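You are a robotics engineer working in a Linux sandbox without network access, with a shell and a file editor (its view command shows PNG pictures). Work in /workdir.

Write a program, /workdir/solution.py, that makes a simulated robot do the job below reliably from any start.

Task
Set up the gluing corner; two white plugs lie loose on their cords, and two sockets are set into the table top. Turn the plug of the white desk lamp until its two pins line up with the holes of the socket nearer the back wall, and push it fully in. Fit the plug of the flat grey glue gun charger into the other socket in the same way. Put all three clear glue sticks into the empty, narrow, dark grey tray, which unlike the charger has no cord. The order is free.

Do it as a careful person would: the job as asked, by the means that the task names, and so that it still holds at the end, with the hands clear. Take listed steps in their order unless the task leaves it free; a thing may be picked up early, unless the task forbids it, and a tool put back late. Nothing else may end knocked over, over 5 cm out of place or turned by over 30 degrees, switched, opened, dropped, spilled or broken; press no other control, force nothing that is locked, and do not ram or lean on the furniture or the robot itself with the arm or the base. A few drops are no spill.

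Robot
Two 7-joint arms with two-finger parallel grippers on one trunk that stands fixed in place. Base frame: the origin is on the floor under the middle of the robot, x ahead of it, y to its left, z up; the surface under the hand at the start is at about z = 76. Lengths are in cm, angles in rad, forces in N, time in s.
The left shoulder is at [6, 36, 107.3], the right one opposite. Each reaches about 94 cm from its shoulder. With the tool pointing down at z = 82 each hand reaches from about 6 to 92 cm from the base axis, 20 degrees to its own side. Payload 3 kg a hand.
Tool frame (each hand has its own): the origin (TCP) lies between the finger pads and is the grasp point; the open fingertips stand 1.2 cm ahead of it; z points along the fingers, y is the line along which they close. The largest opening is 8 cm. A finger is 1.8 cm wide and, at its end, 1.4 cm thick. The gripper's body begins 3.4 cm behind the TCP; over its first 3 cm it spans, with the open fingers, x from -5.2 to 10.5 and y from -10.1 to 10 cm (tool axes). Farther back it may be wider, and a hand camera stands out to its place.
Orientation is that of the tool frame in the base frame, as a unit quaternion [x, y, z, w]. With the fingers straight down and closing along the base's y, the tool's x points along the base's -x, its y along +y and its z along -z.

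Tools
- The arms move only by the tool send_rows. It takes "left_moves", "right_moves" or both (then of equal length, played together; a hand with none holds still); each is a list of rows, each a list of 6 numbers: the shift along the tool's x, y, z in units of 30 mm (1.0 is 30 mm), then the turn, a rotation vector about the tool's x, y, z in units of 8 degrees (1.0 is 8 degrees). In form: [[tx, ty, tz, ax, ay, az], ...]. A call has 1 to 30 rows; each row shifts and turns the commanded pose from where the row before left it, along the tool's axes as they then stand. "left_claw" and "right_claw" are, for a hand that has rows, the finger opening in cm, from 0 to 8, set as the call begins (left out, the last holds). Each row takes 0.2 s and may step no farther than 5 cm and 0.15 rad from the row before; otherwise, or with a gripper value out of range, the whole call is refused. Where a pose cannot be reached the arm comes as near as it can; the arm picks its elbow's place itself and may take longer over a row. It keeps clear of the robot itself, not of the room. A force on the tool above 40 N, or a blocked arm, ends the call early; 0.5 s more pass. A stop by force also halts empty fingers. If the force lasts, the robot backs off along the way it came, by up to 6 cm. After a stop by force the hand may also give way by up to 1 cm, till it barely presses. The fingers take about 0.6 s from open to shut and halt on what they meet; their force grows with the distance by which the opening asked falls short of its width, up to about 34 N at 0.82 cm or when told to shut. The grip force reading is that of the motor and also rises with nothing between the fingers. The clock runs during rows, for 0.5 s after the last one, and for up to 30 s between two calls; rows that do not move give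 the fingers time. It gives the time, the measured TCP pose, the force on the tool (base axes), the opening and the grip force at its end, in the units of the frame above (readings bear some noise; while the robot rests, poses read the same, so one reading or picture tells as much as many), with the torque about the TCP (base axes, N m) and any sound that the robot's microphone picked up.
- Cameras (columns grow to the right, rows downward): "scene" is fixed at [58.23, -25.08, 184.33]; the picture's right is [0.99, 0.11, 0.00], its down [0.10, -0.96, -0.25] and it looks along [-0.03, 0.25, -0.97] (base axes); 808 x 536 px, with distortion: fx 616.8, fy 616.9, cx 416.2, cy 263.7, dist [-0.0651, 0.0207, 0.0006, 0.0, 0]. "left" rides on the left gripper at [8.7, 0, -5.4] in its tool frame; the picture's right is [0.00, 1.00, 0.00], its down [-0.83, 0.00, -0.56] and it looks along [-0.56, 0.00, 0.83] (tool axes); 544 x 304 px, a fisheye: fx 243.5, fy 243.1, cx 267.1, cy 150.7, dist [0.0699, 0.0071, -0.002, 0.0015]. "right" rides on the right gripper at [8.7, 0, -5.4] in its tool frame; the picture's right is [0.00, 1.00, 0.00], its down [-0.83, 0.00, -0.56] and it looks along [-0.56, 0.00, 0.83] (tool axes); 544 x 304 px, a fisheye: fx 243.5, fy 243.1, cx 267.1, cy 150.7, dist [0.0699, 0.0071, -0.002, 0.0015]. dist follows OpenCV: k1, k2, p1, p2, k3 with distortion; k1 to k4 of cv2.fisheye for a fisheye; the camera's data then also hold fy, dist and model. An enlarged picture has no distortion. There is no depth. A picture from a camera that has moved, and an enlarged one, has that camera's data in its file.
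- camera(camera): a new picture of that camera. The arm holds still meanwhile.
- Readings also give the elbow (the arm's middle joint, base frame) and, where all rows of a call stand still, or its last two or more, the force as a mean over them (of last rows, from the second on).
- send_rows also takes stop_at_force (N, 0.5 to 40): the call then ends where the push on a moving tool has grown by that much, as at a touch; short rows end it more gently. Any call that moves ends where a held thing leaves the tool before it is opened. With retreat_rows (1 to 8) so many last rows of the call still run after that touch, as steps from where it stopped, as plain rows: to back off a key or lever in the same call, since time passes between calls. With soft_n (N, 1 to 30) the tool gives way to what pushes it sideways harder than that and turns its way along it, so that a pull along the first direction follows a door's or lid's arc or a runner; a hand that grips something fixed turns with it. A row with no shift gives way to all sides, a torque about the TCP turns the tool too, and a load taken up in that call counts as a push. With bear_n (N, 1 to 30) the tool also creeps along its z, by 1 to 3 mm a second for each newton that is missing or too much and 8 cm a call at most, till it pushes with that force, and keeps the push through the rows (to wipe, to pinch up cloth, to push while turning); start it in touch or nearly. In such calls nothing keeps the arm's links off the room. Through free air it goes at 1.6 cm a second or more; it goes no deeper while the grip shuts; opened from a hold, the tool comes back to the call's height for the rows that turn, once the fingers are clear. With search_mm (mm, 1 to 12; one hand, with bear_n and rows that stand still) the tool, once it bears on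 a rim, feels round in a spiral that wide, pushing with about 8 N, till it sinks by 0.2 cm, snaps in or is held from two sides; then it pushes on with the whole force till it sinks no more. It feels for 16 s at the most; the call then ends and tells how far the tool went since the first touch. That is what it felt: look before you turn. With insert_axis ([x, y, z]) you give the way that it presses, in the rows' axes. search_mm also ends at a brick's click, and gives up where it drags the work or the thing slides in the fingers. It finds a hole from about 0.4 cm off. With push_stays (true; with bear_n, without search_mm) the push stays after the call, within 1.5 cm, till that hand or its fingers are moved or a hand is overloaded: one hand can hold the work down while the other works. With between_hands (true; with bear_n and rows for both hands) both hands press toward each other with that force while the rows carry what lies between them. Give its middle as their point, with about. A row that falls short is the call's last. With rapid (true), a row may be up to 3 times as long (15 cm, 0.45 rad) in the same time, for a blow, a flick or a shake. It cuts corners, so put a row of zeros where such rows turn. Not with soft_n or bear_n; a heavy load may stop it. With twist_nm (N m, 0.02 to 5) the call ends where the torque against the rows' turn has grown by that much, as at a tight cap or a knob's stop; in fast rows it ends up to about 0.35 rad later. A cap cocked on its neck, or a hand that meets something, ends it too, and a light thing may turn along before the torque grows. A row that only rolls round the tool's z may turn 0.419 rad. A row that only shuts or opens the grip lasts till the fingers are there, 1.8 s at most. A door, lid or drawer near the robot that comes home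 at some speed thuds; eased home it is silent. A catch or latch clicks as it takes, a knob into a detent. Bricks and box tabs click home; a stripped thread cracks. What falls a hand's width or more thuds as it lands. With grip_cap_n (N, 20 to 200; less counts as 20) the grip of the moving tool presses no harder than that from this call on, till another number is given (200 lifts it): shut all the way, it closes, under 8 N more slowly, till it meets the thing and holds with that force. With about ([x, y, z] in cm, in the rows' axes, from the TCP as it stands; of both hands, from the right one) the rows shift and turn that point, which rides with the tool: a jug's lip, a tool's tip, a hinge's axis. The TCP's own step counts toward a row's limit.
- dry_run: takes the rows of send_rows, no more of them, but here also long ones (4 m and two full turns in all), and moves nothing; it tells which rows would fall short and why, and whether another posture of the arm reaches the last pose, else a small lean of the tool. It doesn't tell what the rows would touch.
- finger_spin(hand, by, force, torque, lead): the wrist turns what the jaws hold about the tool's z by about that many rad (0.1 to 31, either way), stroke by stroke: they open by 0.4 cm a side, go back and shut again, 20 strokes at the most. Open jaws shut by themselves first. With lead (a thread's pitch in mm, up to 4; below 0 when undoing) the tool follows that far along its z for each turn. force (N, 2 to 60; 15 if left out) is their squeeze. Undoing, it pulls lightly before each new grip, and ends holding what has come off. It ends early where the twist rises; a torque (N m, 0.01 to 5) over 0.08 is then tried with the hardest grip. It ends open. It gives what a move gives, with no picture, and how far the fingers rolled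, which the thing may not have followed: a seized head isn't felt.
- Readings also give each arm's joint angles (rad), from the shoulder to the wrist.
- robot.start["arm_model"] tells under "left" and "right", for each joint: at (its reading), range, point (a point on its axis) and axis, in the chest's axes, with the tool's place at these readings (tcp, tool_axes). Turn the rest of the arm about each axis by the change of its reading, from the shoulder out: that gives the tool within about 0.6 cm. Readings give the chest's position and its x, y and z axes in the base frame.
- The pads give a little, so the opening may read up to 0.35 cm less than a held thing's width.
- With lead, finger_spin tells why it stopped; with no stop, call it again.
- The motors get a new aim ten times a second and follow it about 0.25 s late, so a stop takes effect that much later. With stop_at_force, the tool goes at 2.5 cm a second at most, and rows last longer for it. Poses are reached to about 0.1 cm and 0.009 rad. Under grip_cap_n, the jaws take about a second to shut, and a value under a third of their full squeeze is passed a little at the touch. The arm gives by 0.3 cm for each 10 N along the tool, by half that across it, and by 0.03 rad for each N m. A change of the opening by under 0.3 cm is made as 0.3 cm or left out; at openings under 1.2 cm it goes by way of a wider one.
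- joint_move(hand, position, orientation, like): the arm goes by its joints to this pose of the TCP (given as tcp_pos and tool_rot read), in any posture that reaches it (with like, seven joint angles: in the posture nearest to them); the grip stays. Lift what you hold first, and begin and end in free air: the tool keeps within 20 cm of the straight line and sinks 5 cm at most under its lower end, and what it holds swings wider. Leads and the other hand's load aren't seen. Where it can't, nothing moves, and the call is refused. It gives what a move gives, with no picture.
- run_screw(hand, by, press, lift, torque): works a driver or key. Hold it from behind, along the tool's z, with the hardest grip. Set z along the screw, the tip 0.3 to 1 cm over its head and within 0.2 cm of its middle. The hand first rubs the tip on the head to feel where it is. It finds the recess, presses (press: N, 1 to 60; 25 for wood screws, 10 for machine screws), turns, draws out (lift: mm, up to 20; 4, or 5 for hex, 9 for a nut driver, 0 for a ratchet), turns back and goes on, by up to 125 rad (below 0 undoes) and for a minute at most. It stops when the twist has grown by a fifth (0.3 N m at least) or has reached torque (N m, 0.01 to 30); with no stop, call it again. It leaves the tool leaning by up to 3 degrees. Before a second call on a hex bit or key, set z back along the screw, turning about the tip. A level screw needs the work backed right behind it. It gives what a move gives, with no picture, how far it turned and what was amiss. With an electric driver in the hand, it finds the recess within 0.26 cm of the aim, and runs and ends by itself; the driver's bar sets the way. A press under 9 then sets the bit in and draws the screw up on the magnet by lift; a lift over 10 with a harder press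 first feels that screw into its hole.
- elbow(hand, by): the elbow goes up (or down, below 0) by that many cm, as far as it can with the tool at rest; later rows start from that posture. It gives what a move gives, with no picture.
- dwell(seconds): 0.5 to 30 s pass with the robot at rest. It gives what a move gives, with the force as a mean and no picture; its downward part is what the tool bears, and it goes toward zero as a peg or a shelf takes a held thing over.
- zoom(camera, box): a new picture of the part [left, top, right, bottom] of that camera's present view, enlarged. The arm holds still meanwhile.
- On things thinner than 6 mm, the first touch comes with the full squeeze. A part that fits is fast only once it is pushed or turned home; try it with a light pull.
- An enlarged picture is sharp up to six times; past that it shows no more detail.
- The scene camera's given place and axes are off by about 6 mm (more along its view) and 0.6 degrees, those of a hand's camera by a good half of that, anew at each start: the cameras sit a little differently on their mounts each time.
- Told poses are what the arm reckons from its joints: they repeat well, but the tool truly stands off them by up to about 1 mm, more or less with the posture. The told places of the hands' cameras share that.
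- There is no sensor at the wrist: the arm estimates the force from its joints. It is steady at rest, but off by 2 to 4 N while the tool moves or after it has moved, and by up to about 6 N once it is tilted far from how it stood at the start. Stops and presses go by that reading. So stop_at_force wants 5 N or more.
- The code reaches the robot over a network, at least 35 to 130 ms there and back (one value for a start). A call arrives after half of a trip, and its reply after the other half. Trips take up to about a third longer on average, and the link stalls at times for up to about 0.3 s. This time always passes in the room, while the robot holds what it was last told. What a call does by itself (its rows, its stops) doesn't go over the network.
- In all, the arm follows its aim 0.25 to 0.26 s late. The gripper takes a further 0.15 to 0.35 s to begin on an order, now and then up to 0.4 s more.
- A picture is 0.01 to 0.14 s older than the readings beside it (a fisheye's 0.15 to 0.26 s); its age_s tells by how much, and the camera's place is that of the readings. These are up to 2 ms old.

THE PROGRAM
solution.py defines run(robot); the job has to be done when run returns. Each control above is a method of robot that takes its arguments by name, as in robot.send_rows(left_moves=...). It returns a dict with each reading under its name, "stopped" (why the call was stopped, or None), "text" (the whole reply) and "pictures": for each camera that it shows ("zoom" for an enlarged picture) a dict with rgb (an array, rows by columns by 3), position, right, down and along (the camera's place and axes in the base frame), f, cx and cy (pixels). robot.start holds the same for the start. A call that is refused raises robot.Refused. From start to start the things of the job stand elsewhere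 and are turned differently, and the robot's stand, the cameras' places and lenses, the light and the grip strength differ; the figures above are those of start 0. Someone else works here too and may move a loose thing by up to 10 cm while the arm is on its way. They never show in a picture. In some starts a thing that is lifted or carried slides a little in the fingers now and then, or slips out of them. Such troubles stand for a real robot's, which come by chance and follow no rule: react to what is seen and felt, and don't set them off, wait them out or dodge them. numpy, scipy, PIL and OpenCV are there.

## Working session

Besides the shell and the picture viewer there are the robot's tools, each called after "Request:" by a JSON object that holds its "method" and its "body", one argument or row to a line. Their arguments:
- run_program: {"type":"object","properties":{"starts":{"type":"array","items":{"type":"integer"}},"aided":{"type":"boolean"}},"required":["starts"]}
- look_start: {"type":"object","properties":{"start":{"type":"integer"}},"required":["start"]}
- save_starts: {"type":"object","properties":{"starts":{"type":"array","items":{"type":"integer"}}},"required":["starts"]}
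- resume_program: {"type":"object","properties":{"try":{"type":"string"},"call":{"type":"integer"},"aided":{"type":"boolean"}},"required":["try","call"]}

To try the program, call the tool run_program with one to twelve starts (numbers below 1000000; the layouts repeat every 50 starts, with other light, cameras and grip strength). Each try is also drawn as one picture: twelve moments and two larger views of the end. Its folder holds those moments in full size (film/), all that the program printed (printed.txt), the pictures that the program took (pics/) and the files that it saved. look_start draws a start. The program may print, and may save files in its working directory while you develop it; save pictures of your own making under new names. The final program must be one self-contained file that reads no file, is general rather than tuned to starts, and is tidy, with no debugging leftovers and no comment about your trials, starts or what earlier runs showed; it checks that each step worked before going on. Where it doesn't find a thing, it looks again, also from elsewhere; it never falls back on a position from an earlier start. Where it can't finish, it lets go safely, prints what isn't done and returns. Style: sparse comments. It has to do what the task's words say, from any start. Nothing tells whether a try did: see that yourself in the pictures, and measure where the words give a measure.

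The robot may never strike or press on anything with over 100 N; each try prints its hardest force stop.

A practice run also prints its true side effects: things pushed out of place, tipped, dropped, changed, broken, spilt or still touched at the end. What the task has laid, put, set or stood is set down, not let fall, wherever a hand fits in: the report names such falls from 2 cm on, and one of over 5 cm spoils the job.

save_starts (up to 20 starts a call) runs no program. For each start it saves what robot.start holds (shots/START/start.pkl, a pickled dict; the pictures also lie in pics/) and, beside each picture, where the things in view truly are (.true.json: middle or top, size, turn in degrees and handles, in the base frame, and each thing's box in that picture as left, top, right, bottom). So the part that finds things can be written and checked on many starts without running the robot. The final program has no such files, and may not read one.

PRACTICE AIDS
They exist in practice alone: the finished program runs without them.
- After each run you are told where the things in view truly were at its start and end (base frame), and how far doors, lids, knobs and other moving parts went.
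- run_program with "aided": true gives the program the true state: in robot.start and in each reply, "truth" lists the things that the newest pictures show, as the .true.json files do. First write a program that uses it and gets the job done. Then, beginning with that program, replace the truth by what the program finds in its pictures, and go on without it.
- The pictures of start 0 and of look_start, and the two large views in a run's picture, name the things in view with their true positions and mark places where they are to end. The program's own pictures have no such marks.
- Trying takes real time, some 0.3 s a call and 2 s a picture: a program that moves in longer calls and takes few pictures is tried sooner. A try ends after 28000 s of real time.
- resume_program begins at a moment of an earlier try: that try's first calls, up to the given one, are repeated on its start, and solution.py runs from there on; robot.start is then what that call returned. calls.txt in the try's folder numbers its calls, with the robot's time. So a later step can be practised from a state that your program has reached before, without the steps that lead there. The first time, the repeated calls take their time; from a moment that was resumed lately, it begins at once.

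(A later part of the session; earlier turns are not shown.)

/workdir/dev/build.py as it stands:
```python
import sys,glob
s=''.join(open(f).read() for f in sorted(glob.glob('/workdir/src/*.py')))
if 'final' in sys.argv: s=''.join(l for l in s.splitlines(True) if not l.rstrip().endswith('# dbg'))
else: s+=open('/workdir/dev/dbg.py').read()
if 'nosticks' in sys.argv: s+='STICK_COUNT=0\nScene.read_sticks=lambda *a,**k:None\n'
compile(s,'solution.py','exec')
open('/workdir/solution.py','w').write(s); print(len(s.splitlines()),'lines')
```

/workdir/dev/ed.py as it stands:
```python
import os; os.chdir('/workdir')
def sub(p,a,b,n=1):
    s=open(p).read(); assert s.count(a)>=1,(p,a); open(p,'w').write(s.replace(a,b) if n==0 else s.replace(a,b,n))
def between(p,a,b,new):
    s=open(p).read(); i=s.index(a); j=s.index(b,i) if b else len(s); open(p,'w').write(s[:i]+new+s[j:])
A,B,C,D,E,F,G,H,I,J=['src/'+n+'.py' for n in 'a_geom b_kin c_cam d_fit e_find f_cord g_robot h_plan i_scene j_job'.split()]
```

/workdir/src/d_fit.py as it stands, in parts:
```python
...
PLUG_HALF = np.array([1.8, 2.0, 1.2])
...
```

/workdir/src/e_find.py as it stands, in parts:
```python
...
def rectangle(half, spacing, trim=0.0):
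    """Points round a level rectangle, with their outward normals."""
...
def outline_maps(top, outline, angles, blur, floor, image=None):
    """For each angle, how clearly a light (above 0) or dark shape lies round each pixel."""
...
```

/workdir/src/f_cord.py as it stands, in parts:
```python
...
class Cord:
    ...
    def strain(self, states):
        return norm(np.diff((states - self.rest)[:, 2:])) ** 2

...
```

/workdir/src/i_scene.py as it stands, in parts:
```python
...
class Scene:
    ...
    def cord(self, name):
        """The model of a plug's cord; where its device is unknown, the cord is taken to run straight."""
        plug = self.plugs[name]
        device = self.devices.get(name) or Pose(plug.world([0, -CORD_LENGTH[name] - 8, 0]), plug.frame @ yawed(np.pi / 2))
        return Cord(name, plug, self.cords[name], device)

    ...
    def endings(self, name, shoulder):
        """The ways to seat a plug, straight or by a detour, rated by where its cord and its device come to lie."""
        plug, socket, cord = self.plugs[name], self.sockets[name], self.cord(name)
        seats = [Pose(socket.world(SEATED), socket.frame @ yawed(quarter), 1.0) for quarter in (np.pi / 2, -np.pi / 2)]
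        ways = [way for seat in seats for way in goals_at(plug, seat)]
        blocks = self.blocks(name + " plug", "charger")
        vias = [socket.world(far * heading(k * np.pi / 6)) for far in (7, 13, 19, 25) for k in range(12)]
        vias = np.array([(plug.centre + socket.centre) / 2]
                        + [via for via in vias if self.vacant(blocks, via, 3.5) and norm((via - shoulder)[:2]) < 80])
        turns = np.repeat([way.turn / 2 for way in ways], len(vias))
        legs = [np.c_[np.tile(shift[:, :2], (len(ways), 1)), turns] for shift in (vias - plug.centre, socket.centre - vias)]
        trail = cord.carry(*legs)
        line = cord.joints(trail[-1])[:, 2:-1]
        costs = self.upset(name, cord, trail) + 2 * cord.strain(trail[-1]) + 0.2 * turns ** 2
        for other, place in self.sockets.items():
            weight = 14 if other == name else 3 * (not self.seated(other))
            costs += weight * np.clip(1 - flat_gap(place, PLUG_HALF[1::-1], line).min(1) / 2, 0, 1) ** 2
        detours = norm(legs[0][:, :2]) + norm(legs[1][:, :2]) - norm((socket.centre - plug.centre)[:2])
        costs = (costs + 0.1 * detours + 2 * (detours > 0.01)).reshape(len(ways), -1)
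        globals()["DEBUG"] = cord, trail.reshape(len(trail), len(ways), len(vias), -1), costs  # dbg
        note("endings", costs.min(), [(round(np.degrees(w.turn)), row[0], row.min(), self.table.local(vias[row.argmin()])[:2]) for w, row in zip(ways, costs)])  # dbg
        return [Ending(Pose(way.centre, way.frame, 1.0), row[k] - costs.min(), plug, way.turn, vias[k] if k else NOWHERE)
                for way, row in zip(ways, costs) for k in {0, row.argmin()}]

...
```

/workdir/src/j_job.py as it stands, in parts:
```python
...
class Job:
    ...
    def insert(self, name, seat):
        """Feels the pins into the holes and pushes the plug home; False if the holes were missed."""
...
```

```bash
cd /workdir && cat src/e_find.py
```

```text
# ---------------------------------------------------------------- finding things

SOCKET_SPACING = 19.5
PLATE_HALF = np.array([4.2, 4.2])
PLATE_Z = TABLE_Z + 0.9
HOLES = np.array([[0, -0.95, 0], [0, 0.95, 0]])
TRAY_HALF = np.array([6.5, 3.0, 0.9])
CHARGER_HALF = np.array([5.9, 3.3, 1.05])
CHARGER_RIMS = [((5.9, 3.3), -1.0), ((5.9, 3.3), 0.1), ((4.9, 2.85), 1.05), ((4.55, 2.5), 1.05)]
STICK_HALF, STICK_RADIUS = 5.0, 0.35
# Edges of a finger's black pad, y counted from its gripping face.
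PAD_EDGES = np.array([[[0.88, 0.1, 0.93], [0.88, 0.93, 0.93]], [[0.88, 0.93, 0.73], [0.88, 0.93, -0.58]],
                      [[-0.88, 0.1, -0.58], [-0.88, 0.8, -0.58]], [[0.88, 0.8, -0.58], [-0.88, 0.8, -0.58]]])


class Pose:
    def __init__(self, centre, frame, score=0.0):
        self.centre, self.frame, self.score = np.array(centre, float), frame, score

    def world(self, local):
        return self.centre + np.asarray(local, float) @ self.frame.T

    def carrying(self, other):
        return Pose(self.world(other.centre), self.frame @ other.frame, other.score)

    def inverse(self):
        return Pose(self.local(np.zeros(3)), self.frame.T, self.score)

    def raised(self, height):
        return Pose(self.centre + height * UP, self.frame, self.score)

    def local(self, points):
        return (np.asarray(points, float) - self.centre) @ self.frame

    @property
    def tilt(self):
        return np.arccos(np.clip(self.frame[2, 2], -1, 1))


def rectangle(half, spacing, trim=0.0):
    """Points round a level rectangle, with their outward normals."""
    points, normals = [], []
    for axis, sign in itertools.product((0, 1), (-1, 1)):
        length = half[1 - axis] - trim
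        for t in np.linspace(-length, length, int(2 * length / spacing) + 2):
            normals.append(sign * np.eye(3)[axis])
            points.append(normals[-1] * half[axis] + t * np.eye(3)[1 - axis])
    return np.array(points), np.array(normals)


def outline_maps(top, outline, angles, blur, floor, image=None):
    """For each angle, how clearly a light (above 0) or dark shape lies round each pixel."""
    gy, gx = np.gradient(top.blurred(blur, image))
    level = np.hypot(gx, gy) + floor * top.step / blur
    points, normals = outline
    reach = int(norm(points).max() / top.step) + 2
    maps = []
    for angle in angles:
        turn = yawed(angle - top.angle)
        at = np.rint(points @ turn.T / top.step).astype(int) + reach
        total = 0
        for slope, share in zip((gx, gy), (normals @ turn.T).T):
            kernel = np.zeros((2 * reach + 1,) * 2, np.float32)
            np.add.at(kernel, (at[:, 1], at[:, 0]), -share / len(points))
            total = total + cv2.filter2D(slope / level, -1, kernel, borderType=cv2.BORDER_CONSTANT)
        maps.append(total)
    return np.array(maps)


def filled_maps(top, half, angles, image):
    """For each angle, the mean of an image over an oblong round each pixel."""
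    reach = int(norm(half[:2]) / top.step) + 1
    y, x = np.mgrid[-reach:reach + 1, -reach:reach + 1] * top.step
    kernels = [(np.abs(np.dstack([x, y]) @ yawed(angle - top.angle)[:2, :2]) < half[:2]).all(2) for angle in angles]
    return np.array([cv2.filter2D(image.astype(np.float32), -1, kernel / kernel.sum()) for kernel in kernels])


def peaks(top, maps, angles, apart, count):
    """The best places of a stack of score maps, as level poses."""
    best, found = maps.max(0) * top.seen, []
    for _ in range(count):
        row, column = np.unravel_index(best.argmax(), best.shape)
        if best[row, column] <= 0:
            break
        angle = angles[maps[:, row, column].argmax()]
        found.append(Pose(top.world([column, row]), yawed(angle), best[row, column]))
        cv2.circle(best, (int(column), int(row)), int(apart / top.step), 0, -1)
    return found


def table_candidates(views):
    """Likely places of the pair of sockets, as poses at the far one with x toward the wall."""
    top = TopView(views, [0, 0, PLATE_Z], 0.0, (25, 115), (-105, 75), 0.3)
    angles = np.radians(np.arange(-80, 81, 2.5))
    maps = np.maximum(outline_maps(top, rectangle(PLATE_HALF, top.step, 0.4), angles, 0.3, 0.01), 0)
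    maps += np.clip(top.blurred(2.0) - top.blurred(0.7), 0, 0.05) * 3 * (maps > 0.15)
    for k, angle in enumerate(angles):
        shift = heading(angle)[1::-1] * SOCKET_SPACING / top.step
        near = ndimage.shift(maps[k], np.rint(shift), order=0)
        maps[k] = np.sqrt(maps[k] * near)
    return peaks(top, maps, angles, 5.0, 4)


def fit_socket(view, guess, reach):
    """Refines a socket's place by its plate, its ring and its holes."""
    edge_map = EdgeMap(view, guess.centre, 6.5 + reach)
    points, normals = rectangle(PLATE_HALF - 0.05, 0.8, 0.8)
    points[:, 2] = -0.1
    round_ = heading(np.linspace(0, 2 * np.pi, 16, endpoint=False))
    points = np.concatenate([points, 2.5 * round_, *(hole + 0.28 * round_ for hole in HOLES)])
    tangents = np.cross(UP, np.concatenate([normals, round_, round_, round_]))
    dark = cv2.GaussianBlur(edge_map.grey, (0, 0), 0.7 / edge_map.step)
    dark -= cv2.GaussianBlur(edge_map.grey, (0, 0), 0.15 / edge_map.step)

    def score(x, slack):
        turn, centre = inv(guess.frame @ yawed(x[:, 2])), guess.centre + x[:, None] * [1, 1, 0]
        holes = sample(dark, edge_map.project(centre + HOLES @ turn))
        outline = edge_map.support(centre + points @ turn, tangents @ turn, slack)
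        return outline.mean(1) + 0.3 * np.tanh(holes).mean(1)

    line = np.arange(-reach, reach + 0.01, 0.2)
    x = np.array(list(itertools.product(line, line, (-0.04, 0, 0.04))))
    x = x[np.argsort(-score(x, 0.2))[:3]]
    x, _ = climb(lambda x: score(x, 0.1), x, [0.08, 0.08, 0.02])
    x, value = climb(lambda x: score(x, 0), x[:1], [0.03, 0.03, 0.01])
    return Pose(guess.centre + x[0] * [1, 1, 0], guess.frame @ yawed(x[0, 2]), value[0])


def table_view(views, table, z, step, along=(-74, 9), across=(-14, 64)):
    return TopView(views, [*table.centre[:2], z], bearing(table.frame[:, 0]), along, across, step)


def box_candidates(top, free):
    """Dark, bluish oblongs like the tray and the charger, each with how dark it is inside."""
    angles = np.radians(np.arange(0, 180, 3.0))
    half = (TRAY_HALF + CHARGER_HALF) / 2
    grey, blue = (image - np.median(image[free & top.seen]) for image in (top.grey, top.blurred(0.2, top.blue)))
    tinted = np.clip(blue / 0.05, 0, 1) * np.clip((0.4 - blue) / 0.1, 0, 1)
    maps = -outline_maps(top, rectangle(half, top.step, 0.4), angles, 0.4, 0.06, grey - 3 * np.clip(blue, -0.05, 0.15))
    maps *= filled_maps(top, half - 0.8, angles, tinted) * free
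    inside, outside = (rectangle(half + grow, 0.5)[0] for grow in (-1.2, 2.5))
    found = [box for box in peaks(top, maps, angles, 3.0, 5) if box.score > 0.3]
    for box in found:
        box.dark = (np.percentile(sample(grey, top.pixels(box.world(outside))), 65)
                    - np.percentile(sample(grey, top.pixels(box.world(inside))), 30))
    return found


def spot(view, points, size):
    """How much darker than its surroundings the darkest of these places is."""
    blur = size / view.pixel(points.reshape(-1, 3)[0])
    px = view.project(points)
    return (sample(view.log_grey(3 * blur), px) - sample(view.log_grey(blur), px)).max(-1)


def lamp_candidates(top):
    """The lamp's round foot, x toward its key."""
    round_ = heading(np.linspace(0, 2 * np.pi, 200, endpoint=False))
    maps = outline_maps(top, (7.6 * round_, round_), [0], 0.35, 0.015)
    dark = top.blurred(1.5) - top.blurred(0.5)
    lamps = peaks(top, maps, [0.0], 4.0, 1)
    for lamp in lamps:
        key = np.max([sample(dark, top.pixels(lamp.world(r * round_))) for r in (4.5, 5, 5.5)], 0).argmax()
        lamp.centre, lamp.frame = lamp.centre - 2 * UP, yawed(bearing(round_[key]))
    return lamps


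def fit_level(score, guess, reach):
    """Refines a level pose by a score of (centres, frames, slack)."""
    def value(slack):
        return lambda x: score(guess.centre + x[:, None, :3], inv(guess.frame @ yawed(x[:, 3])), slack)

    along, across = (np.arange(-far, far + 0.01, 0.25) for far in reach)
    x = np.array(list(itertools.product(along, across, [0], (-0.06, -0.03, 0, 0.03, 0.06))))
    x = x[np.argsort(-value(0.25)(x))[:6]]
    x, _ = climb(value(0.12), x, [0.12, 0.12, 0, 0.015])
    x, values = climb(value(0), x[:3], [0.05, 0.05, 0, 0.008])
    return Pose(guess.centre + x[0, :3], guess.frame @ yawed(x[0, 3]), values[0])


def fit_tray(view, guess, reach):
    """Refines the tray's pose; the score is the share of its outline that parts dark from light."""
    points, normals = rectangle(TRAY_HALF, 0.4, 0.6)
    walls_in_sight = dot(guess.local(view.position) - points, normals) > 0
    points[:, 2] = np.where(walls_in_sight, -1, 1) * TRAY_HALF[2]
    grey = view.log_grey(0.06 / view.pixel(guess.centre))

    def score(centres, turns, slack):
        outer, inner = (sample(grey, view.project(centres + (points + at * normals) @ turns))
                        for at in (0.2 + slack, -0.2 - slack))
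        return np.clip((outer - inner) / 0.4, 0, 1).mean(1)

    return fit_level(score, guess, reach)


def fit_charger(view, guess):
    """The charger's pose, x toward its cord: the end without the dot. Its two brass contacts score."""
    edge_map = EdgeMap(view, guess.centre, 9.0)
    parts = [rectangle(half, 0.7, 0.6) for half, _ in CHARGER_RIMS]
    points = np.concatenate([part[0] + z * UP for part, (_, z) in zip(parts, CHARGER_RIMS)])
    tangents = np.cross(UP, np.concatenate([part[1] for part in parts]))
    charger = fit_level(lambda centres, turns, slack:
                        edge_map.support(centres + points @ turns, tangents @ turns, slack).mean(1), guess, (1, 1))
    top = TopView([view], charger.centre, bearing(charger.frame[:, 0]), (-4, 4), (-2, 2), 0.05)
    brass = top.blurred(0.4, top.blue) - top.blurred(0.08, top.blue)
    contacts = np.minimum(brass[20:60, 36:76], 0.06) + np.minimum(brass[20:60, 84:124], 0.06)
    evidence = max(contacts.max() - 3 * np.percentile(np.abs(brass), 85), 0) / 0.12
    near = np.array(list(itertools.product(np.arange(5.1, 5.9, 0.1), np.arange(-0.4, 0.5, 0.1), [0.1])))
    front, back = (spot(view, charger.world(near * [side, 1, 1]), 0.1) for side in (1, -1))
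    return Pose(charger.centre, charger.frame @ yawed(np.pi * (front > back)), charger.score + 0.6 * evidence)


# The ways a plug can lie, as its pitch and its roll about the cord.
PLUG_LIES = [(-0.75, 0), (-0.4, 0), (0, 0), (0.45, 0), (0, 1.1), (0, -1.1), (0, 1.57), (0, -1.57), (0, np.pi)]


def plug_candidates(top, free, count):
    angles = np.radians(np.arange(0, 180, 10.0))
    maps = outline_maps(top, rectangle(PLUG_HALF, top.step, 0.4), angles, 0.2, 0.004)
    rough = np.abs(top.blurred(0.1) - top.blurred(0.3))
    maps -= np.minimum(8 * top.blurred(0.6, rough), 0.2)
    grey, blue = (top.blurred(0.6, image) - np.median(image[free]) for image in (top.grey, top.blue))
    return peaks(top, maps * (free & (grey > -0.3) & (np.abs(blue) < 0.055)), angles, 3.0, count)


def fit_plug(view, guess, reach, scene, known=None):
    """Finds the pose of a loose plug near a point, upright or fallen.

    A known turn counts where the picture hides the cord's sleeve."""
    edge_map, floor = EdgeMap(view, guess, 4.8 + reach), scene.floor
    for socket in scene.sockets.values():
        edge_map.discount(socket.world(rectangle(PLATE_HALF, 0.2)[0]))

    def pose(x):
        frames = yawed(x[:, 2]) @ rot(x[:, 3:4] * [1, 0, 0]) @ rot(x[:, 4:5] * [0, 1, 0])
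        points, height = guess + x[:, :2] @ edge_map.axes[:2], rest_height(frames) + x[:, 5]
        return view.at_height(points, floor(view.at_height(points, TABLE_Z + 0.4 + height)) + height), frames

    def score(shape, slack):
        return lambda x: (shape.match(edge_map, *pose(x), slack) - 0.06 * x[:, 3] ** 2
                          - np.minimum(0.15 * x[:, 4] ** 2, 0.04) - 0.015 * np.log1p((x[:, 5] / 0.25) ** 2)
                          - (0 if known is None else 0.12 * (np.cos(x[:, 2] - known) < 0.7)))

    line = np.arange(-reach, reach + 0.01, 0.4)
    yaws = np.arange(24) * np.pi / 12
    starts = []
    for lie, quarter in itertools.product(PLUG_LIES, np.split(yaws, 4)):
        x = np.array([(a, b, yaw, *lie, 0) for a in line for b in line for yaw in quarter])
        starts.append(x[score(ROUGH_PLUG, 0.4)(x).argmax()])
    x, _ = climb(score(ROUGH_PLUG, 0.25), starts, [0.2, 0.2, 0.1, 0.2, 0.12, 0.1], 5, 30)
    x, _ = climb(score(ROUGH_PLUG, 0.15), x[:14], [0.1, 0.1, 0.06, 0.1, 0.08, 0.15], 5)
    x, _ = climb(score(FINE_PLUG, 0.08), x[:7], [0.06, 0.06, 0.04, 0.08, 0.08, 0.3], 8)
    x, values = climb(score(FINE_PLUG, 0), x[:3], [0.02, 0.02, 0.015, 0.03, 0.03, 0.15], 8)
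    centres, frames = pose(x)
    return Pose(centres[0], frames[0], values[0])


def fit_plugged(view, socket):
    """The pose of a plug whose pins are in a socket's holes, however deep."""
    edge_map = EdgeMap(view, socket.centre + 2 * UP, 5.5)

    def pose(x):
        return socket.world(SEATED + x[:, :3]), socket.frame @ yawed(x[:, 3])

    def score(slack):
        return lambda x: (FINE_PLUG.match(edge_map, *pose(x), slack, PLATE_Z + 0.1) - 0.3 * norm(x[:, :2]) ** 2
                          - np.abs(x[:, 2] - np.clip(x[:, 2], -0.1, PIN_LENGTH)) - np.cos(x[:, 3]) ** 2)

    x = [(0, 0, height, turn) for height in (0, 0.5, 1.0, 1.5) for turn in (np.pi / 2, -np.pi / 2)]
    x, _ = climb(score(0.12), x, [0.12, 0.12, 0.15, 0.02])
    x, values = climb(score(0), x[:4], [0.04, 0.04, 0.08, 0.01], 8)
    centres, frames = pose(x)
    return Pose(centres[0], frames[0], values[0])


def fit_held_plug(view, tool, guess, floor=-np.inf, felt=None):
    """A plug's pose in the tool frame; the pads leave it free only in their own plane.

    Seen from above, the outline tells little of its pitch: that comes from the guess, or from
    where the pins were felt along the x of a pose."""
    edge_map = EdgeMap(view, tool.world(guess.centre), 4.6, 0.35)
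    flush = rot(np.cross(guess.frame[:, 0], [0, np.sign(guess.frame[1, 0]), 0])) @ guess.frame
    from_above = unit(tool.carrying(guess).local(view.position))[2] > 0.8

    def pose(x):
        return guess.centre * [1, 0, 1] + x[:, :3], rot(x[:, 3:]) @ flush

    def score(shape, slack):
        def value(x):
            centres, frames = pose(x)
            doubt = np.log1p((x / [1.5, 0.2, 1.5, 0.06, 0.12 if from_above and not felt else 0.7, 0.06]) ** 2).sum(1)
            if felt:
                doubt += (felt.local(tool.world(centres + frames @ PIN_ENDS))[:, 0] / 0.25) ** 2
            return shape.match(edge_map, tool.world(centres), tool.frame @ frames, slack, floor) - 0.03 * doubt
        return value

    line = np.arange(-1.5, 1.51, 0.15)
    pitches = np.radians(np.arange(-40, 41, 5))
    x = np.array(list(itertools.product(line, [0], line, [0], pitches, [0])))
    values = score(ROUGH_PLUG, 0.15)(x).reshape(-1, len(pitches))
    x = x.reshape(-1, len(pitches), 6)[values.argmax(0), np.arange(len(pitches))]
    x, _ = climb(score(FINE_PLUG, 0.08), x, [0.08, 0.05, 0.08, 0.03, 0.04, 0.03], 9)
    x, values = climb(score(FINE_PLUG, 0), x[:6], [0.03, 0.02, 0.03, 0.005, 0.02, 0.005], 12, 60, 0.8)
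    centres, frames = pose(x)
    return Pose(centres[0], frames[0], values[0])


def faint_marks(top, free):
    """Fine detail of the plain surface, and a mask of where the surface is plain."""
    scaled = np.clip((top.grey - np.median(top.grey[free])) * 100 + 170, 0, 255).astype(np.uint8)
    coarse = cv2.medianBlur(scaled, 2 * int(1.0 / top.step) + 1)
    jump = cv2.morphologyEx(coarse, cv2.MORPH_GRADIENT, np.ones((2 * int(0.2 / top.step) + 1,) * 2))
    tint = top.blurred(0.15, top.blue)
    plain = free & top.seen & (jump < 11) & (np.abs(scaled - coarse.astype(int)) < 28)
    plain &= ndimage.binary_erosion(np.abs(tint - np.percentile(tint[free], 65)) < 0.08, border_value=1,
                                    iterations=int(0.2 / top.step) + 1)
    parts, _ = ndimage.label(plain)
    plain &= (np.bincount(parts.ravel()) * top.step ** 2 > 15)[parts]
    weight = plain.astype(np.float32)
    fine, wide = (top.blurred(cm, top.grey * weight) / (top.blurred(cm, weight) + 1e-6) for cm in (0.08, 0.35))
    return (fine - wide) * weight, weight


def stick_candidates(top, free, angles, count):
    """Faint straight marks that are as long as a glue stick and end there."""
    fine, weight = faint_marks(top, free)
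    if not weight.any():
        return []
    noise = np.median(np.abs(fine[weight > 0]))
    height, width = fine.shape
    size = int(np.hypot(height, width))
    cells = lambda cm: int(round(cm / top.step))
    across = lambda image: cv2.blur(image, (1, cells(0.55) * 2 + 1))
    maps = []
    for angle in angles:
        warp = cv2.getRotationMatrix2D((width / 2, height / 2), np.degrees(angle - top.angle), 1)
        warp[:, 2] += (size - np.array([width, height])) / 2
        piece, valid = (cv2.blur(cv2.warpAffine(image, warp, (size, size)), (cells(1.0) * 2 + 1, 1))
                        for image in (fine, weight))
        inner, known = ([np.roll(image, cells(at), 1) for at in (-4, -2, 0, 2, 4)] for image in (piece, valid))
        mean, share = sum(inner) / np.maximum(sum(known), 3), across(sum(known) / 5)
        power = across(mean * mean)
        misfit = across(sum((part - mean * w) ** 2 for part, w in zip(inner, known))) / 5
        beyond = sum(np.abs(across(np.roll(piece, cells(at), 1) * mean)) for at in (-6.4, 6.4))
        beside = np.minimum(np.roll(power, cells(1.3), 0), np.roll(power, -cells(1.3), 0))
        value = (power - misfit - beyond) / (power + 2 * beside + noise ** 2 + (power / 0.04) ** 2 + 1e-9)
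        value *= power / (cv2.dilate(power, np.ones((cells(2), 1))) + 1e-12) * np.minimum(share + 0.1, 1)
        maps.append(cv2.warpAffine(value, warp, (width, height), flags=cv2.WARP_INVERSE_MAP | 1) * free)
    found = []
    for stick in peaks(top, np.array(maps), angles, 1.2, 4 * count):
        if all(segment_gap(stick, other) > 1.0 for other in found):
            found.append(stick)
    return found[:count]


def segment_gap(a, b):
    """Mean distance of one stick's middle part from another stick's line."""
    local = b.local(a.world(np.outer((-2, 0, 2), [1, 0, 0])))
    return box_distance(local[:, :2], np.array([STICK_HALF, 0])).mean()


def fit_stick(view, guess):
    """Refines a stick's place; the score tells how crisp and how well bounded its mark is."""
    step = 0.05
    top = TopView([view], guess.centre, bearing(guess.frame[:, 0]), (-9, 9.01), (-3, 3.01), step)
    fine, weight = faint_marks(top, top.seen)
    along, across = np.arange(-180, 181) * step, np.arange(-40, 41) * step

    def strip(image, slope):
        px = np.stack(np.broadcast_arrays(along + 9, across[:, None] + 3 + slope * along), -1)
        return sample(image, px / step)

    def profile(patch, valid, span):
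        return (patch * valid)[:, span].sum(1) / (valid[:, span].sum(1) + 10)

    middle, core = np.abs(along) < 4, np.abs(across) < 1.0
    slope = max(np.linspace(-0.08, 0.08, 33),
                key=lambda s: norm(np.diff(profile(strip(fine, s), strip(weight, s), middle))[core[1:]]))
    patch, valid = strip(fine, slope), strip(weight, slope)
    shape = profile(patch, valid, middle)
    crisp = shape - ndimage.gaussian_filter1d(shape, 0.1 / step)
    energy = ndimage.uniform_filter1d(crisp ** 2, int(0.9 / step))
    offset = across[(ndimage.gaussian_filter1d(energy, 4) * core).argmax()]
    near = np.abs(across - offset) < 0.6
    presence = crisp[near] @ patch[near] / (crisp[near] @ shape[near] + 1e-12)
    evidence = np.clip(presence - 0.5, -0.6, 0.6) * valid[near].mean(0) ** 2
    fit = ndimage.uniform_filter1d(evidence, int(2 * STICK_HALF / step) + 1, mode="constant")
    shift = along[(fit - 0.001 * along ** 2 - (np.abs(along) > 2)).argmax()]
    inside = np.abs(along - shift) < STICK_HALF
    ends = np.abs(np.abs(along - shift) - STICK_HALF - 1.5) < 1.2
    known = valid[near].mean(0) ** 2
    bounded = (evidence[inside].sum() / (known[inside].sum() + 1)
               - (evidence + 0.5 * known)[ends].sum() / (known[ends].sum() + 1))
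    floor = np.median(np.abs(crisp[np.abs(across - offset) > 0.9])) + 1e-4
    yellow = strip(np.log((top.rgb[..., 1] + 6) / (top.rgb[..., 2] + 6)), slope)
    sides = [(np.abs(across - offset - s) < 0.3)[:, None] & inside & (valid > 0.9) for s in (-1, 1)]
    border = abs(np.median(yellow[sides[0]]) - np.median(yellow[sides[1]])) if min(map(np.sum, sides)) > 500 else 0
    score = min(crisp[near].std() / floor / 7, shape[near].std() / 0.01, bounded / 0.35, 0.02 / (border + 1e-6), 1)
    return Pose(guess.world([shift, offset + slope * shift, 0]), guess.frame @ yawed(slope), score)
```

```bash
cd /workdir && sed -n 290,306p src/j_job.py; cat src/f_cord.py; cat dev/t2.py | head -60; cat dev/sl.sh dev/sum.sh
```

```text
        for arm in self.rig.arms:
            if arm.pose.centre[2] < TABLE_Z + 8:
                arm.go(arm.pose.centre + HOVER * UP, pace=0.5)

    # -- plugs

    def plug_goals(self, endings, plug):
        """The ways for a plug into its socket: upright, a little aslant, or pivoted at the plate's edge first."""
        outward, across, _ = self.scene.table.frame.T
        goals = []
        for ending in endings:
            seat = ending.seat
            turn = ending.turn - wrap(bearing(plug.frame[:, 0]) - bearing(ending.start.frame[:, 0]))
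            cost = ending.cost + 6 * sum(max(difference(seat, jam)) < 1.5 for jam in self.jams)

            def pitched(pitch, pins):
                frame = rot(-across * pitch) @ seat.frame
# ---------------------------------------------------------------- cords

CORD_LENGTH = {"lamp": 21.5, "charger": 19.5}
CORD_STEP = 0.5
CORD_TURNS = 32
OUTLET = {"lamp": np.array([0.5, 8.0, 0.6]), "charger": np.array([5.9, 0, -0.4])}


def cord_maps(top):
    """For each direction, how much each place looks like a light cord running that way."""
    reach = int(0.9 / top.step)
    y, x = np.mgrid[-reach:reach + 1, -reach:reach + 1] * top.step
    maps = []
    for angle in np.arange(CORD_TURNS // 2) * 2 * np.pi / CORD_TURNS:
        along, across = x * np.cos(angle) + y * np.sin(angle), y * np.cos(angle) - x * np.sin(angle)
        bands = [np.exp(-0.5 * ((across - at) / width) ** 2 - 0.5 * (along / 0.25) ** 2)
                 for at, width in ((0, 0.12), (-0.42, 0.08), (0.42, 0.08))]
        middle, left, right = (cv2.filter2D(top.grey, -1, band / band.sum()) for band in bands)
        maps.append(np.minimum(middle - left, middle - right))
    maps = np.array(maps)
    best = maps.max(0)
    return np.tanh(np.maximum(maps, 0) / 0.08) * (np.maximum(maps, 0) / (np.maximum(best, 0) + 0.005)) ** 2


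def trace_cord(top, maps, covered, start, way, length):
    """The likeliest paths of a cord from a point on, step by step; covered places count as neutral."""
    px, turn = top.pixels(start)[None], np.array([bearing(way) - top.angle])
    gain, steps = np.zeros(1), []
    bends = np.array([-0.9, -0.6, -0.4, -0.2, 0, 0.2, 0.4, 0.6, 0.9, np.pi])
    cost = np.minimum(1.2 * bends ** 2 + 0.2 * np.abs(bends), 3.0)
    size = np.array(top.grey.shape[::-1])
    for _ in range(int(length / CORD_STEP)):
        parent = np.repeat(np.arange(len(px)), len(bends))
        turn = (turn[:, None] + bends).ravel()
        px = px[parent] + heading(turn)[:, :2] * CORD_STEP / top.step
        column, row = np.clip(np.rint(px).astype(int), 0, size - 1).T
        k = np.rint(turn / (2 * np.pi) * CORD_TURNS).astype(int) % CORD_TURNS
        look = maps[k % len(maps), row, column]
        look = np.where(covered[row, column], np.maximum(look, 0.35), look)
        gain = (gain[:, None] - cost).ravel() + 2 * (np.minimum(look, 0.6) - 0.6)
        order = np.argsort(-gain)
        cell = (np.rint(px[order] * top.step / 0.25) @ [1, 1000] * CORD_TURNS + k[order]).astype(int)
        keep = order[np.sort(np.unique(cell, return_index=True)[1])[:6000]]
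        px, turn, gain = px[keep], turn[keep], gain[keep]
        steps.append((top.world(px), turn + top.angle, gain, parent[keep]))
    return steps


def cord_to(steps, end, full):
    """The traced path that best ends at a point after about a cord's length, with its score."""
    options = []
    for n, (points, _, gain, _) in enumerate(steps):
        length = (n + 1) * CORD_STEP
        value = gain - 4 * np.maximum(norm((points - end)[:, :2]) - 0.8, 0)
        value -= max(full - 1.5 - length, 0) + 3 * max(length - full, 0)
        options.append((value.max(), n, value.argmax()))
    score, n, k = max(options)
    path = []
    for points, _, _, parent in steps[n::-1]:
        path.append(points[k])
        k = parent[k]
    return score, np.array(path[::-1])


class Cord:
    """A plug, its cord and its device as a level chain whose joints spring back to their present bends.

    A state is the plug's place and the bearings of the links."""

    LINKS, HELD, FRICTION = 11, 30.0, {"plug": 0.01, "lamp": 0.3, "charger": 0.03}

    def __init__(self, name, plug, path, device):
        points = np.concatenate([[plug.world(SLEEVE_END)], path[:-1], [device.world(OUTLET[name])]])[:, :2]
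        along = np.r_[0, np.cumsum(norm(np.diff(points, axis=0)))]
        points = np.stack([np.interp(np.linspace(0, along[-1], self.LINKS + 1), along, x) for x in points.T], 1)
        links = np.diff(np.concatenate([[plug.centre[:2]], points, [device.centre[:2]]]), axis=0)
        self.lengths, self.rest = norm(links), np.r_[plug.centre[:2], np.unwrap(bearing(links))][None]
        self.friction = self.FRICTION[name]
        ends = self.ends(self.rest)
        for growth in [max((CORD_LENGTH[name] - 1.5) / along[-1], 1) ** 0.125] * 8:
            self.lengths[1:-1] *= growth
            self.rest = self.settle(self.rest, ends, [self.HELD] * 2)

    def joints(self, states):
        first = np.insert(states[..., None, :2], 2, TABLE_Z + 0.5, -1)
        return np.cumsum(np.concatenate([first, self.lengths[:, None] * heading(states[..., 2:])], -2), -2)

    def ends(self, states):
        return np.concatenate([self.joints(states)[:, [0, -1], :2], states[:, [2, -1], None]], 2)

    def strain(self, states):
        return norm(np.diff((states - self.rest)[:, 2:])) ** 2

    def settle(self, states, ends, frictions):
        """Lets the chain spring back as far as friction at its ends allows."""
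        size, scale = states.shape[1], np.array([[1, 1, 1.5], [1, 1, 3.5]])
        bend = np.diff(np.eye(size)[2:], axis=0)
        spring, damping = bend.T @ bend, np.diag(0.3 * (np.arange(size) > 1))
        J = np.zeros((len(states), 2, 3, size))
        J[:, :, [0, 1], [0, 1]] = J[:, 0, 2, 2] = J[:, 1, 2, -1] = 1
        for _ in range(6):
            error = (ends - self.ends(states)) * scale
            weight = np.sqrt(np.minimum(frictions / (norm(error) + 0.05), 10))[..., None]
            J[:, 1, :2, 2:] = inv(self.lengths[:, None] * heading(states[:, 2:] + np.pi / 2)[..., :2])
            A = (J * (scale * weight)[..., None]).reshape(-1, 6, size)
            pull = turned(inv(A), (error * weight).reshape(-1, 6)) - (states - self.rest) @ spring
            states = states + np.linalg.solve(inv(A) @ A + spring + damping, pull[..., None])[..., 0]
        return states

    def carry(self, *legs):
        """The states that the chain goes through while the plug is shifted and turned, leg by leg."""
        trail = [np.repeat(self.rest, len(legs[0]), 0)]
        plug = self.ends(trail[0])[:, 0]
        for move in np.repeat(legs, 20, 0) / 20:
            plug = plug + move
            ends = np.stack([plug, self.ends(trail[-1])[:, 1]], 1)
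            trail.append(self.settle(trail[-1], ends, [self.HELD, self.friction]))
        return np.array(trail)

    def release(self, states):
        for _ in range(10):
            states = self.settle(states, self.ends(states), [self.FRICTION["plug"], self.friction])
        return states


from rp import *
# candidates of every survey against truth
def cands(S,views):
    top = table_view(views, S.table, TABLE_Z + 3.3, 0.12, (-62, 9), (-14, 38)); out=[]
    for guess in plug_candidates(top, S.on_table(top.grid(), 3), 7):
        V=Survey(None,views); v=V.showing(guess.centre,4); p=fit_plug(v,guess.centre,0.8,S); out.append((guess,p,v))
    return out
imgs=[]
for run,k in (('025_start429',2),('025_start429',3),('025_start418',2),('023_start306',2),('023_start306',3)):
    J,S,r=job(run,k)
    for g,p,v in cands(S,r.views):
        t=nearest(r,'plug',p.centre); e=norm(p.world([0,0,-.95])-t['centre'])
        print(run,k,S.table.local(p.centre)[:2],'g %.2f fit %.2f tilt %.0f | err %.1f true tilt %d'%(g.score,p.score,np.degrees(p.tilt),e,t['tilt']))
        if e<7:
            im=draw_plug(v,p); c=v.project(p.centre).astype(int); h=int(5/v.pixel(p.centre)); im=cv2.getRectSubPix(im,(2*h,2*h),tuple(map(float,c))); imgs.append(label(cv2.resize(im,(260,260)),'%s %.2f %.2f'%(run[-3:],g.score,p.score),.6))
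sheet(imgs,6,(260,260))
#!/bin/bash
# sl.sh RUN : short log
f=$(ls -d /workdir/runs/$1*| head -1)/log.txt
grep "STEP\|SETBACK\|\] plan\|\] tug\|\] pinch\|TRUTH craft\|stopped\|leant\|\] pivoted\|\] pressed\|\] end \|plug seen${2:+\|$2}" $f | grep -v "stopped.*touch\|stopped.*stop_at" | sed 's/      TRUTH craft lamp plug/ T/; s/      TRUTH glue gun charger plug/ Tc/; s/stopped: stopped in//; s/(right hand): the force on the tool//; s/ [0-9]*s\]/]/; s/plan right/plan/' | cut -c1-120
#!/bin/bash
# sum.sh BATCH: steps and setbacks of each run
for d in /workdir/runs/$1*; do echo "== $(basename $d): $(grep "STEP\|SETBACK\|\] pivot \|passed its limit\|left the tool\|press lean\|searched" $d/log.txt | sed 's/^\[\([0-9]*\) [0-9]*s\] */\1:/; s/STEP //; s/SETBACK /!/; s/stopped:.*limit at \([0-9]*\) N.*/\1N/; s/stopped:.*left the tool.*/SLIP/; s/pivot tilt.*/pivot/; s/press lean.*/press/' | tr '\n' ' ')"; grep -h "Not done\|Giving\|Error" $d/printed.txt; done
```

```bash
cd /workdir && cat src/g_robot.py; cat dev/dbg.py
```

```text
# ---------------------------------------------------------------- the robot

class Setback(Exception):
    """A step did not work out; the scene has to be looked at again."""


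def waypoint(centre, frame):
    """A tool pose as six numbers: place, lean and azimuth."""
    swing, azimuth = swing_twist(frame)
    return np.concatenate([centre, swing[..., :2], azimuth[..., None]], -1)


def waypoint_frame(point):
    return from_swing_twist(point[..., 3:] * [1, 1, 0], point[..., 5])


def near_turn(point, other):
    """The same waypoint, its azimuth counted within half a turn of another's."""
    return np.r_[point[:5], other[5] + wrap(point[5] - other[5])]


def step_count(a, b, shift, turn):
    return int(np.ceil(max(norm((b - a)[..., :3]).max() / shift, norm((b - a)[..., 3:]).max() / turn)))


class Rig:
    """Passes calls on to the robot and keeps its latest readings."""

    def __init__(self, robot):
        self.robot, self.state = robot, dict(robot.start)
        self.arms = [Arm(self, "right"), Arm(self, "left")]
        self.overhead = Camera(self, "scene")

    def call(self, name, **arguments):
        try:
            reply = getattr(self.robot, name)(**arguments)
        except self.robot.Refused as refusal:
            raise Setback(f"{name} was refused: {refusal}")
        if "clock" in reply:
            self.state = {key: value for key, value in self.state.items() if "mean" not in key}
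            self.state.update(reply)
        note_call(name, arguments, reply)  # dbg
        return reply


class Camera:
    """Takes pictures and corrects them for the way the camera really sits."""

    def __init__(self, rig, name):
        self.rig, self.name = rig, name
        self.shift, self.turn = np.zeros(3), np.zeros(3)
        self.wide = View(rig.state["pictures"][name])

    def present(self):
        return self.wide.corrected(self.shift, self.turn)

    def picture(self):
        self.wide = View(self.rig.call("camera", camera=self.name)["pictures"][self.name])
        return self.present()

    def enlarge(self, low, high):
        size = self.wide.size
        extent = np.minimum(high - low, size)
        low = np.clip(low, 0, size - extent)
        box = [int(value) for value in (*low, *(low + extent))]
        reply = self.rig.call("zoom", camera=self.name, box=box)
        return View(reply["pictures"]["zoom"]).corrected(self.shift, self.turn)

    def zoom(self, point, radius):
        view = self.present()
        middle = view.project(point)
        if not view.shows(point, -20):
            raise Setback(f"the {self.name} camera does not see the place")
        half = max(radius / norm(point - view.position) * view.focal[0] * 1.1, 45)
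        half = half * np.array([1.5 if self.name == "scene" else 1, 1])
        return self.enlarge(middle - half, middle + half)

    def tiles(self, points, detail):
        """A plain picture, and enlarged ones that cover these points with pixels of about that size."""
        view = self.picture()
        px = view.project(points[view.shows(points, 0)])
        if not len(px):
            return [view]
        side = min(1, detail / view.pixel(points.mean(0))) * view.size
        low, high = px.min(0) - 4, px.max(0) + 4
        counts = np.ceil((high - low) / side).astype(int)
        side = (high - low) / counts
        corners = [low + side * at for at in np.ndindex(*counts)]
        return [view] + [self.enlarge(corner - 5, corner + side + 5) for corner in corners
                         if ((px > corner) & (px < corner + side)).all(1).any()]


class HandCamera(Camera):
    def __init__(self, arm):
        super().__init__(arm.rig, arm.name)
        self.arm, self.calibrated = arm, False
        self.place, self.axes = arm.pose.local(self.wide.position), self.wide.axes @ arm.pose.frame

    def present(self):
        tool = self.arm.pose
        self.wide.position, self.wide.axes = tool.world(self.place), self.axes @ tool.frame.T
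        return super().present()

    def calibrate(self):
        """Finds the camera's mounting error from the edges of the finger pads."""
        if self.calibrated:
            return
        tool, gap = self.arm.pose, self.arm.gap
        view = self.zoom(tool.centre, gap / 2 + 1.8)
        edge_map = EdgeMap(view, tool.centre, gap / 2 + 2.3)
        ends = np.concatenate([(PAD_EDGES + [0, gap / 2, 0]) * [1, side, 1] for side in (-1, 1)])
        share = np.linspace(0.1, 0.9, 6)[:, None, None]
        points = tool.world(ends[:, 0] + share * (ends[:, 1] - ends[:, 0])).reshape(-1, 3)
        tangents = np.tile(unit(ends[:, 1] - ends[:, 0]) @ tool.frame.T, (6, 1))

        def score(x, slack):
            shift, turn = x[:, None, :3] @ view.axes, rot(x[:, 3:] @ view.axes)
            seen_at = (points - view.position - shift) @ turn + view.position
            doubt = norm(x[:, :3] / 0.35) ** 2 + norm(x[:, 3:] / 0.005) ** 2
            return edge_map.support(seen_at, tangents, slack).mean(1) - 0.002 * doubt

        x = np.zeros((5, 6))
        for slack, spread in ((0.2, 0.3), (0.08, 0.1), (0, 0.04)):
            x, values = climb(lambda x: score(x, slack), x, [spread] * 3 + [0.003] * 3, 9, 100)
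        note("calibrate", self.name, x[0, :3], np.degrees(x[0, 3:]), values[0])  # dbg
        if values[0] > 0.4:
            self.shift, self.turn, self.calibrated = x[0, :3], x[0, 3:], True


class Arm:
    def __init__(self, rig, name):
        self.rig, self.name = rig, name
        self.side = 1 if name == "left" else -1
        self.chain = Chain(rig.state["arm_model"][name], np.array(rig.state["chest position"]))
        self.camera = HandCamera(self)
        self.first = {"position": self.reading("tcp_pos").tolist(), "orientation": self.reading("tool_rot").tolist(),
                      "like": self.joints.tolist()}

    def reading(self, key):
        return np.array(self.rig.state[f"{self.name}_{key}"], float)

    @property
    def pose(self):
        return Pose(self.reading("tcp_pos"), Rotation.from_quat(self.reading("tool_rot")).as_matrix())

    @property
    def point(self):
        return waypoint(self.pose.centre, self.pose.frame)

    @property
    def joints(self):
        return self.reading("joint angles")

    @property
    def gap(self):
        return float(self.reading("finger_gap"))

    @property
    def force(self):
        return self.reading("mean force" if f"{self.name}_mean force" in self.rig.state else "ft_force")

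    def send(self, rows, claw=None, **options):
        options[f"{self.name}_moves"] = np.asarray(rows, float).tolist()
        if claw is not None:
            options[f"{self.name}_claw"] = float(claw)
        return self.rig.call("send_rows", **options)

    def grip(self, claw):
        self.send(np.zeros((1, 6)), claw)

    def follow(self, path, claw=None, pace=1.0, **options):
        """Moves through waypoints, the first of which is the present pose; True if it got to the end."""
        points = [path[0]]
        for a, b in zip(path[:-1], path[1:]):
            if norm(b - a) > 1e-4:
                points += list(np.linspace(a, b, step_count(a, b, 4 * pace, 0.13 * pace) + 1)[1:])
        points = np.array(points + points[-1:] * (len(points) == 1))
        while len(points) > 1:
            frames = waypoint_frame(points[:31])
            rows = np.concatenate([turned(inv(frames[:-1]), np.diff(points[:31, :3], axis=0)) / 3,
                                   np.degrees(rotvec(inv(frames[:-1]) @ frames[1:])) / 8], 1)
            reply = self.send(rows, claw, **options)
            if reply["stopped"]:
                return False
            short = re.search(r"out of reach.*?row (\d+)", reply["text"])
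            points = points[max(int(short[1]), 1) if short else len(rows):].copy()
            if short:
                points[0] = near_turn(self.point, points[0])
                if step_count(points[0], points[min(1, len(points) - 1)], 4.9, 0.145) > 1:
                    return False
        return True

    def go(self, centre, frame=None, claw=None, pace=1.0, **options):
        """A short, straight move."""
        goal = waypoint(np.asarray(centre, float), self.pose.frame if frame is None else frame)
        return self.follow([self.point, near_turn(goal, self.point)], claw, pace, **options)

    def unwind(self):
        """Goes back to the arm's first posture, by its joints once the hand is near there."""
        path = np.tile(self.point, (4, 1))
        path[1:, 2], path[2:, :2], path[3, 2] = max(path[0, 2], TRANSIT_Z + 3), self.first["position"][:2], 104
        self.follow(path)
        self.rig.call("joint_move", hand=self.name, **self.first)

    def nudge(self, shift, **options):
        """Shifts the commanded pose, which under load is not the measured one, and rests there."""
        count = int(norm(shift) / 0.3) + 1
        row = np.r_[shift @ self.pose.frame / 3 / count, 0, 0, 0]
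        return self.send([row] * count + [np.zeros(6)] * 2, **options)




import re as _re, time as _time
_S = {"clock": 0, "n": 0, "truth": None, "pic": 0}


def _fmt(x):
    if isinstance(x, np.ndarray): return "[" + " ".join(_fmt(v) for v in x) + "]"
    if isinstance(x, (float, np.floating)): return f"{x:.2f}"
    if isinstance(x, (list, tuple)): return "(" + " ".join(_fmt(v) for v in x) + ")"
    return str(x)


def note(*a):
    with open("log.txt", "a") as f:
        f.write(f"[{_S['n']} {_S['clock']:.0f}s] " + " ".join(_fmt(x) for x in a) + "\n")


def note_call(name, arguments, reply):
    _S["n"] += 1
    _S["clock"] = reply.get("clock", _S["clock"])
    if reply.get("truth"): _S["truth"] = reply["truth"]
    if reply.get("stopped"): note("   stopped:", reply["stopped"][:110])
    for line in reply["text"].split("\n"):
        if name not in ("zoom", "camera") and not line.startswith(("left_", "right_", "chest", "clock", "right joints", "left joints", "stopped in", "stops so far", "hardest press")):
            note("   text:", line[:200])


def check(name, centre, frame=None):
    things = [t for t in _S["truth"] or [] if t["name"].endswith(name) and "centre" in t and t.get("size")]
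    if not things: return
    t = min(things, key=lambda t: norm(np.array(t["centre"]) - centre))
    extra = [] if frame is None else ["yaw err", wrap(np.degrees(bearing(frame[:, 0])) - t["yaw"], 360 if "plug" in name else 180), "tilt", np.degrees(np.arccos(min(frame[2, 2], 1))), "true", t["tilt"]]
    note("      TRUTH", t["name"], "err", centre - t["centre"], "z", t["centre"][2], *extra)


def _plain(x):
    if isinstance(x, View):
        return ("view", {**{k: v for k, v in vars(x).items() if k not in ("rgb", "cache")}, "key": int(x.rgb[::7, ::11].astype(int).sum())})
    if isinstance(x, Pose): return ("pose", (x.centre, x.frame, x.score))
    if isinstance(x, Scene): return ("scene", {k: _plain(v) for k, v in vars(x).items()})
    if isinstance(x, dict): return ("dict", {k: _plain(v) for k, v in x.items()})
    if isinstance(x, (list, tuple)): return ("list", [_plain(v) for v in x])
    return ("raw", x)


def dump(kind, **things):
    import pickle
    with open("dump.pkl", "ab") as f:
        pickle.dump((kind, _S["n"], _S["truth"], _plain(things)), f)
```

```bash
cd /workdir && grep -n "PLUG_HALF\s*=\|PLUG_HALF," src/d_fit.py | head -3; cat dev/rp.py | head -60; ls runs | tail -8
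```

```text
91:PLUG_HALF = np.array([1.8, 2.0, 1.2])
# helpers to re-plan from a recorded survey
from t_end import *
def job(run,k):
    r=list(records('*'+run,['survey']))[k]; J=Job(FR(truth(r.start)['start'])); J.scene=r.scene
    return J,r.scene,r
def say(pl,S):
    return 'NONE' if not pl else '%.1f p%d o%.1f t%d e%.0f%s'%(pl.cost,np.degrees(np.arcsin(pl.grasp.frame[2,0])),norm(pl.grasp.centre[:2]),np.degrees(pl.goal.turn),pl.goal.ending.cost if pl.goal.ending else -1,(' PIVOT' if pl.goal.facing.any() else '')+(' VIA' if not np.isnan(pl.goal.via[0]) else '')+(' FETCH %s'%S.table.local(pl.goal.centre)[:2].round() if not pl.goal.ending else '')+(' skew %d'%np.degrees(pl.skew) if pl.skew else ''))
025_start446
025_start447
025_start449
026_start408
027_start309
028_start411
028_start432
029_start432
```

```bash
cd /workdir && cp -r src dev/src_bak_029 && python3 - <<'E'
import sys; sys.path.insert(0,'dev')
from ed import *
sub(E,"""    maps = outline_maps(top, rectangle(PLUG_HALF, top.step, 0.4), angles, 0.2, 0.004)
""","""    maps = np.maximum(*(outline_maps(top, rectangle(half, top.step, 0.4), angles, 0.2, 0.004) - rarity
                        for half, rarity in ((PLUG_HALF, 0), (PLUG_HALF[::-1], 0.08))))
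""")
sub(I,"""+ 2 * cord.strain(trail[-1]) + 0.2 * turns ** 2
""","""+ 2 * cord.strain(trail[-1])
        costs += 0.2 * turns ** 2 + 6 * np.maximum(2 * np.abs(turns) - 3.5, 0)
""")
E
python3 dev/build.py; cat dev/t_end.py | head -30; ls dev/*.py | tr '\n' ' '
```

```text
2489 lines
from replay import *
class FR:
    def __init__(s,d): s.start=d
def setup(i):
    T=truth(i); J=Job(FR(T['start'])); table=Pose(T['o']+[0,0,.9],yawed(T['ang'])); S=J.scene=Scene(table)
    V=Survey(None,[View(T['start']['pictures']['scene'])])
    P=[Pose(np.r_[T[k]['centre'][:2],79.05],yawed(np.radians(T[k]['yaw'])),0.9) for k in ('lamp','chg')]
    S.plugs=dict(zip(PLUGS,P)); S.plugs_in=lambda v:P
    S.read_lamp(V)
    if 'lamp' not in S.devices and i!=48: S.devices['lamp']=Pose(table.world([-3,25,-.9]),table.frame@yawed(np.pi))
    if T['charger']:
        c=Pose(T['charger']['centre'],yawed(np.radians(T['charger']['yaw']))); S.devices['charger']=c
    else: S.read_boxes(V)
    if T['tray']: S.tray=Pose(T['tray']['centre'],yawed(np.radians(T['tray']['yaw'])))
    S.read_plugs(V)
    for n,p in zip(PLUGS,P):
        if S.plugs.get(n) is not p: S.plugs[n]=p; S.cords[n]=np.zeros((0,3))
    return J,S,V
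def one(i):
    J,S,V=setup(i); top=table_view(V,S.table,77.5,0.15,(-60,10),(-18,32))
    im=np.clip((top.rgb/np.median(top.rgb)-0.3)*220,0,255).astype(np.uint8)[...,::-1].copy()
    P=lambda pts:np.rint(top.pixels(pts)).astype(np.int32); out=[]
    for n,col in zip(PLUGS,((0,0,255),(255,0,0))):
        t=time.time(); En=S.endings(n,J.rig.arms[0].chain.shoulder); C,tr,c=Scene.endings.__globals__['DEBUG']; w,k=np.unravel_index(c.argmin(),c.shape)
        j=C.joints(tr[:,w,k]); cv2.polylines(im,[P(j[-1])],False,col,2); cv2.polylines(im,[P(j[0])],False,(0,200,255),1)
        if n=='charger':
            cv2.polylines(im,[P(j[:,-1])],False,(0,160,0),2); f=Pose(j[-1,-1],yawed(tr[-1,w,k,-1]))
            cv2.polylines(im,[P(f.world(CHARGER_HALF*[[1,1,0],[1,-1,0],[-1,-1,0],[-1,1,0]]))],True,col,1)
        if k: cv2.polylines(im,[P(j[:,0])],False,(255,0,255),1)
        out.append('%s %.1f: '%(n[0],c.min())+' '.join('%d%s=%.0f'%(np.degrees(e.turn),'v'*(e.via is not None),e.cost) for e in sorted(En,key=lambda e:e.cost)[:4]))
dev/build.py dev/core0.py dev/crop.py dev/data.py dev/dbg.py dev/e1.py dev/e2.py dev/e3.py dev/e4.py dev/e5.py dev/e6.py dev/e7.py dev/ed.py dev/exp.py dev/fs.py dev/kin0.py dev/lib.py dev/mm.py dev/mo.py dev/mont.py dev/pv.py dev/replay.py dev/rod.py dev/rp.py dev/sets.py dev/sv.py dev/t1.py dev/t2.py dev/t_arcs.py dev/t_box.py dev/t_cal.py dev/t_cal2.py dev/t_cal3.py dev/t_cal4.py dev/t_cord.py dev/t_end.py dev/t_far.py dev/t_geo.py dev/t_h2.py dev/t_h3.py dev/t_held.py dev/t_home.py dev/t_kink.py dev/t_lamp.py dev/t_lay.py dev/t_look.py dev/t_pad.py dev/t_piv.py dev/t_plan.py dev/t_plug.py dev/t_push.py dev/t_rod.py dev/t_scene.py dev/t_sock.py dev/t_st.py dev/t_st2.py dev/t_st3.py dev/t_stick.py dev/t_stplan.py dev/t_tray.py dev/t_tray2.py dev/t_tray3.py dev/t_tray4.py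 dev/t_why.py dev/t_why2.py dev/t_why3.py dev/t_wind.py 
```

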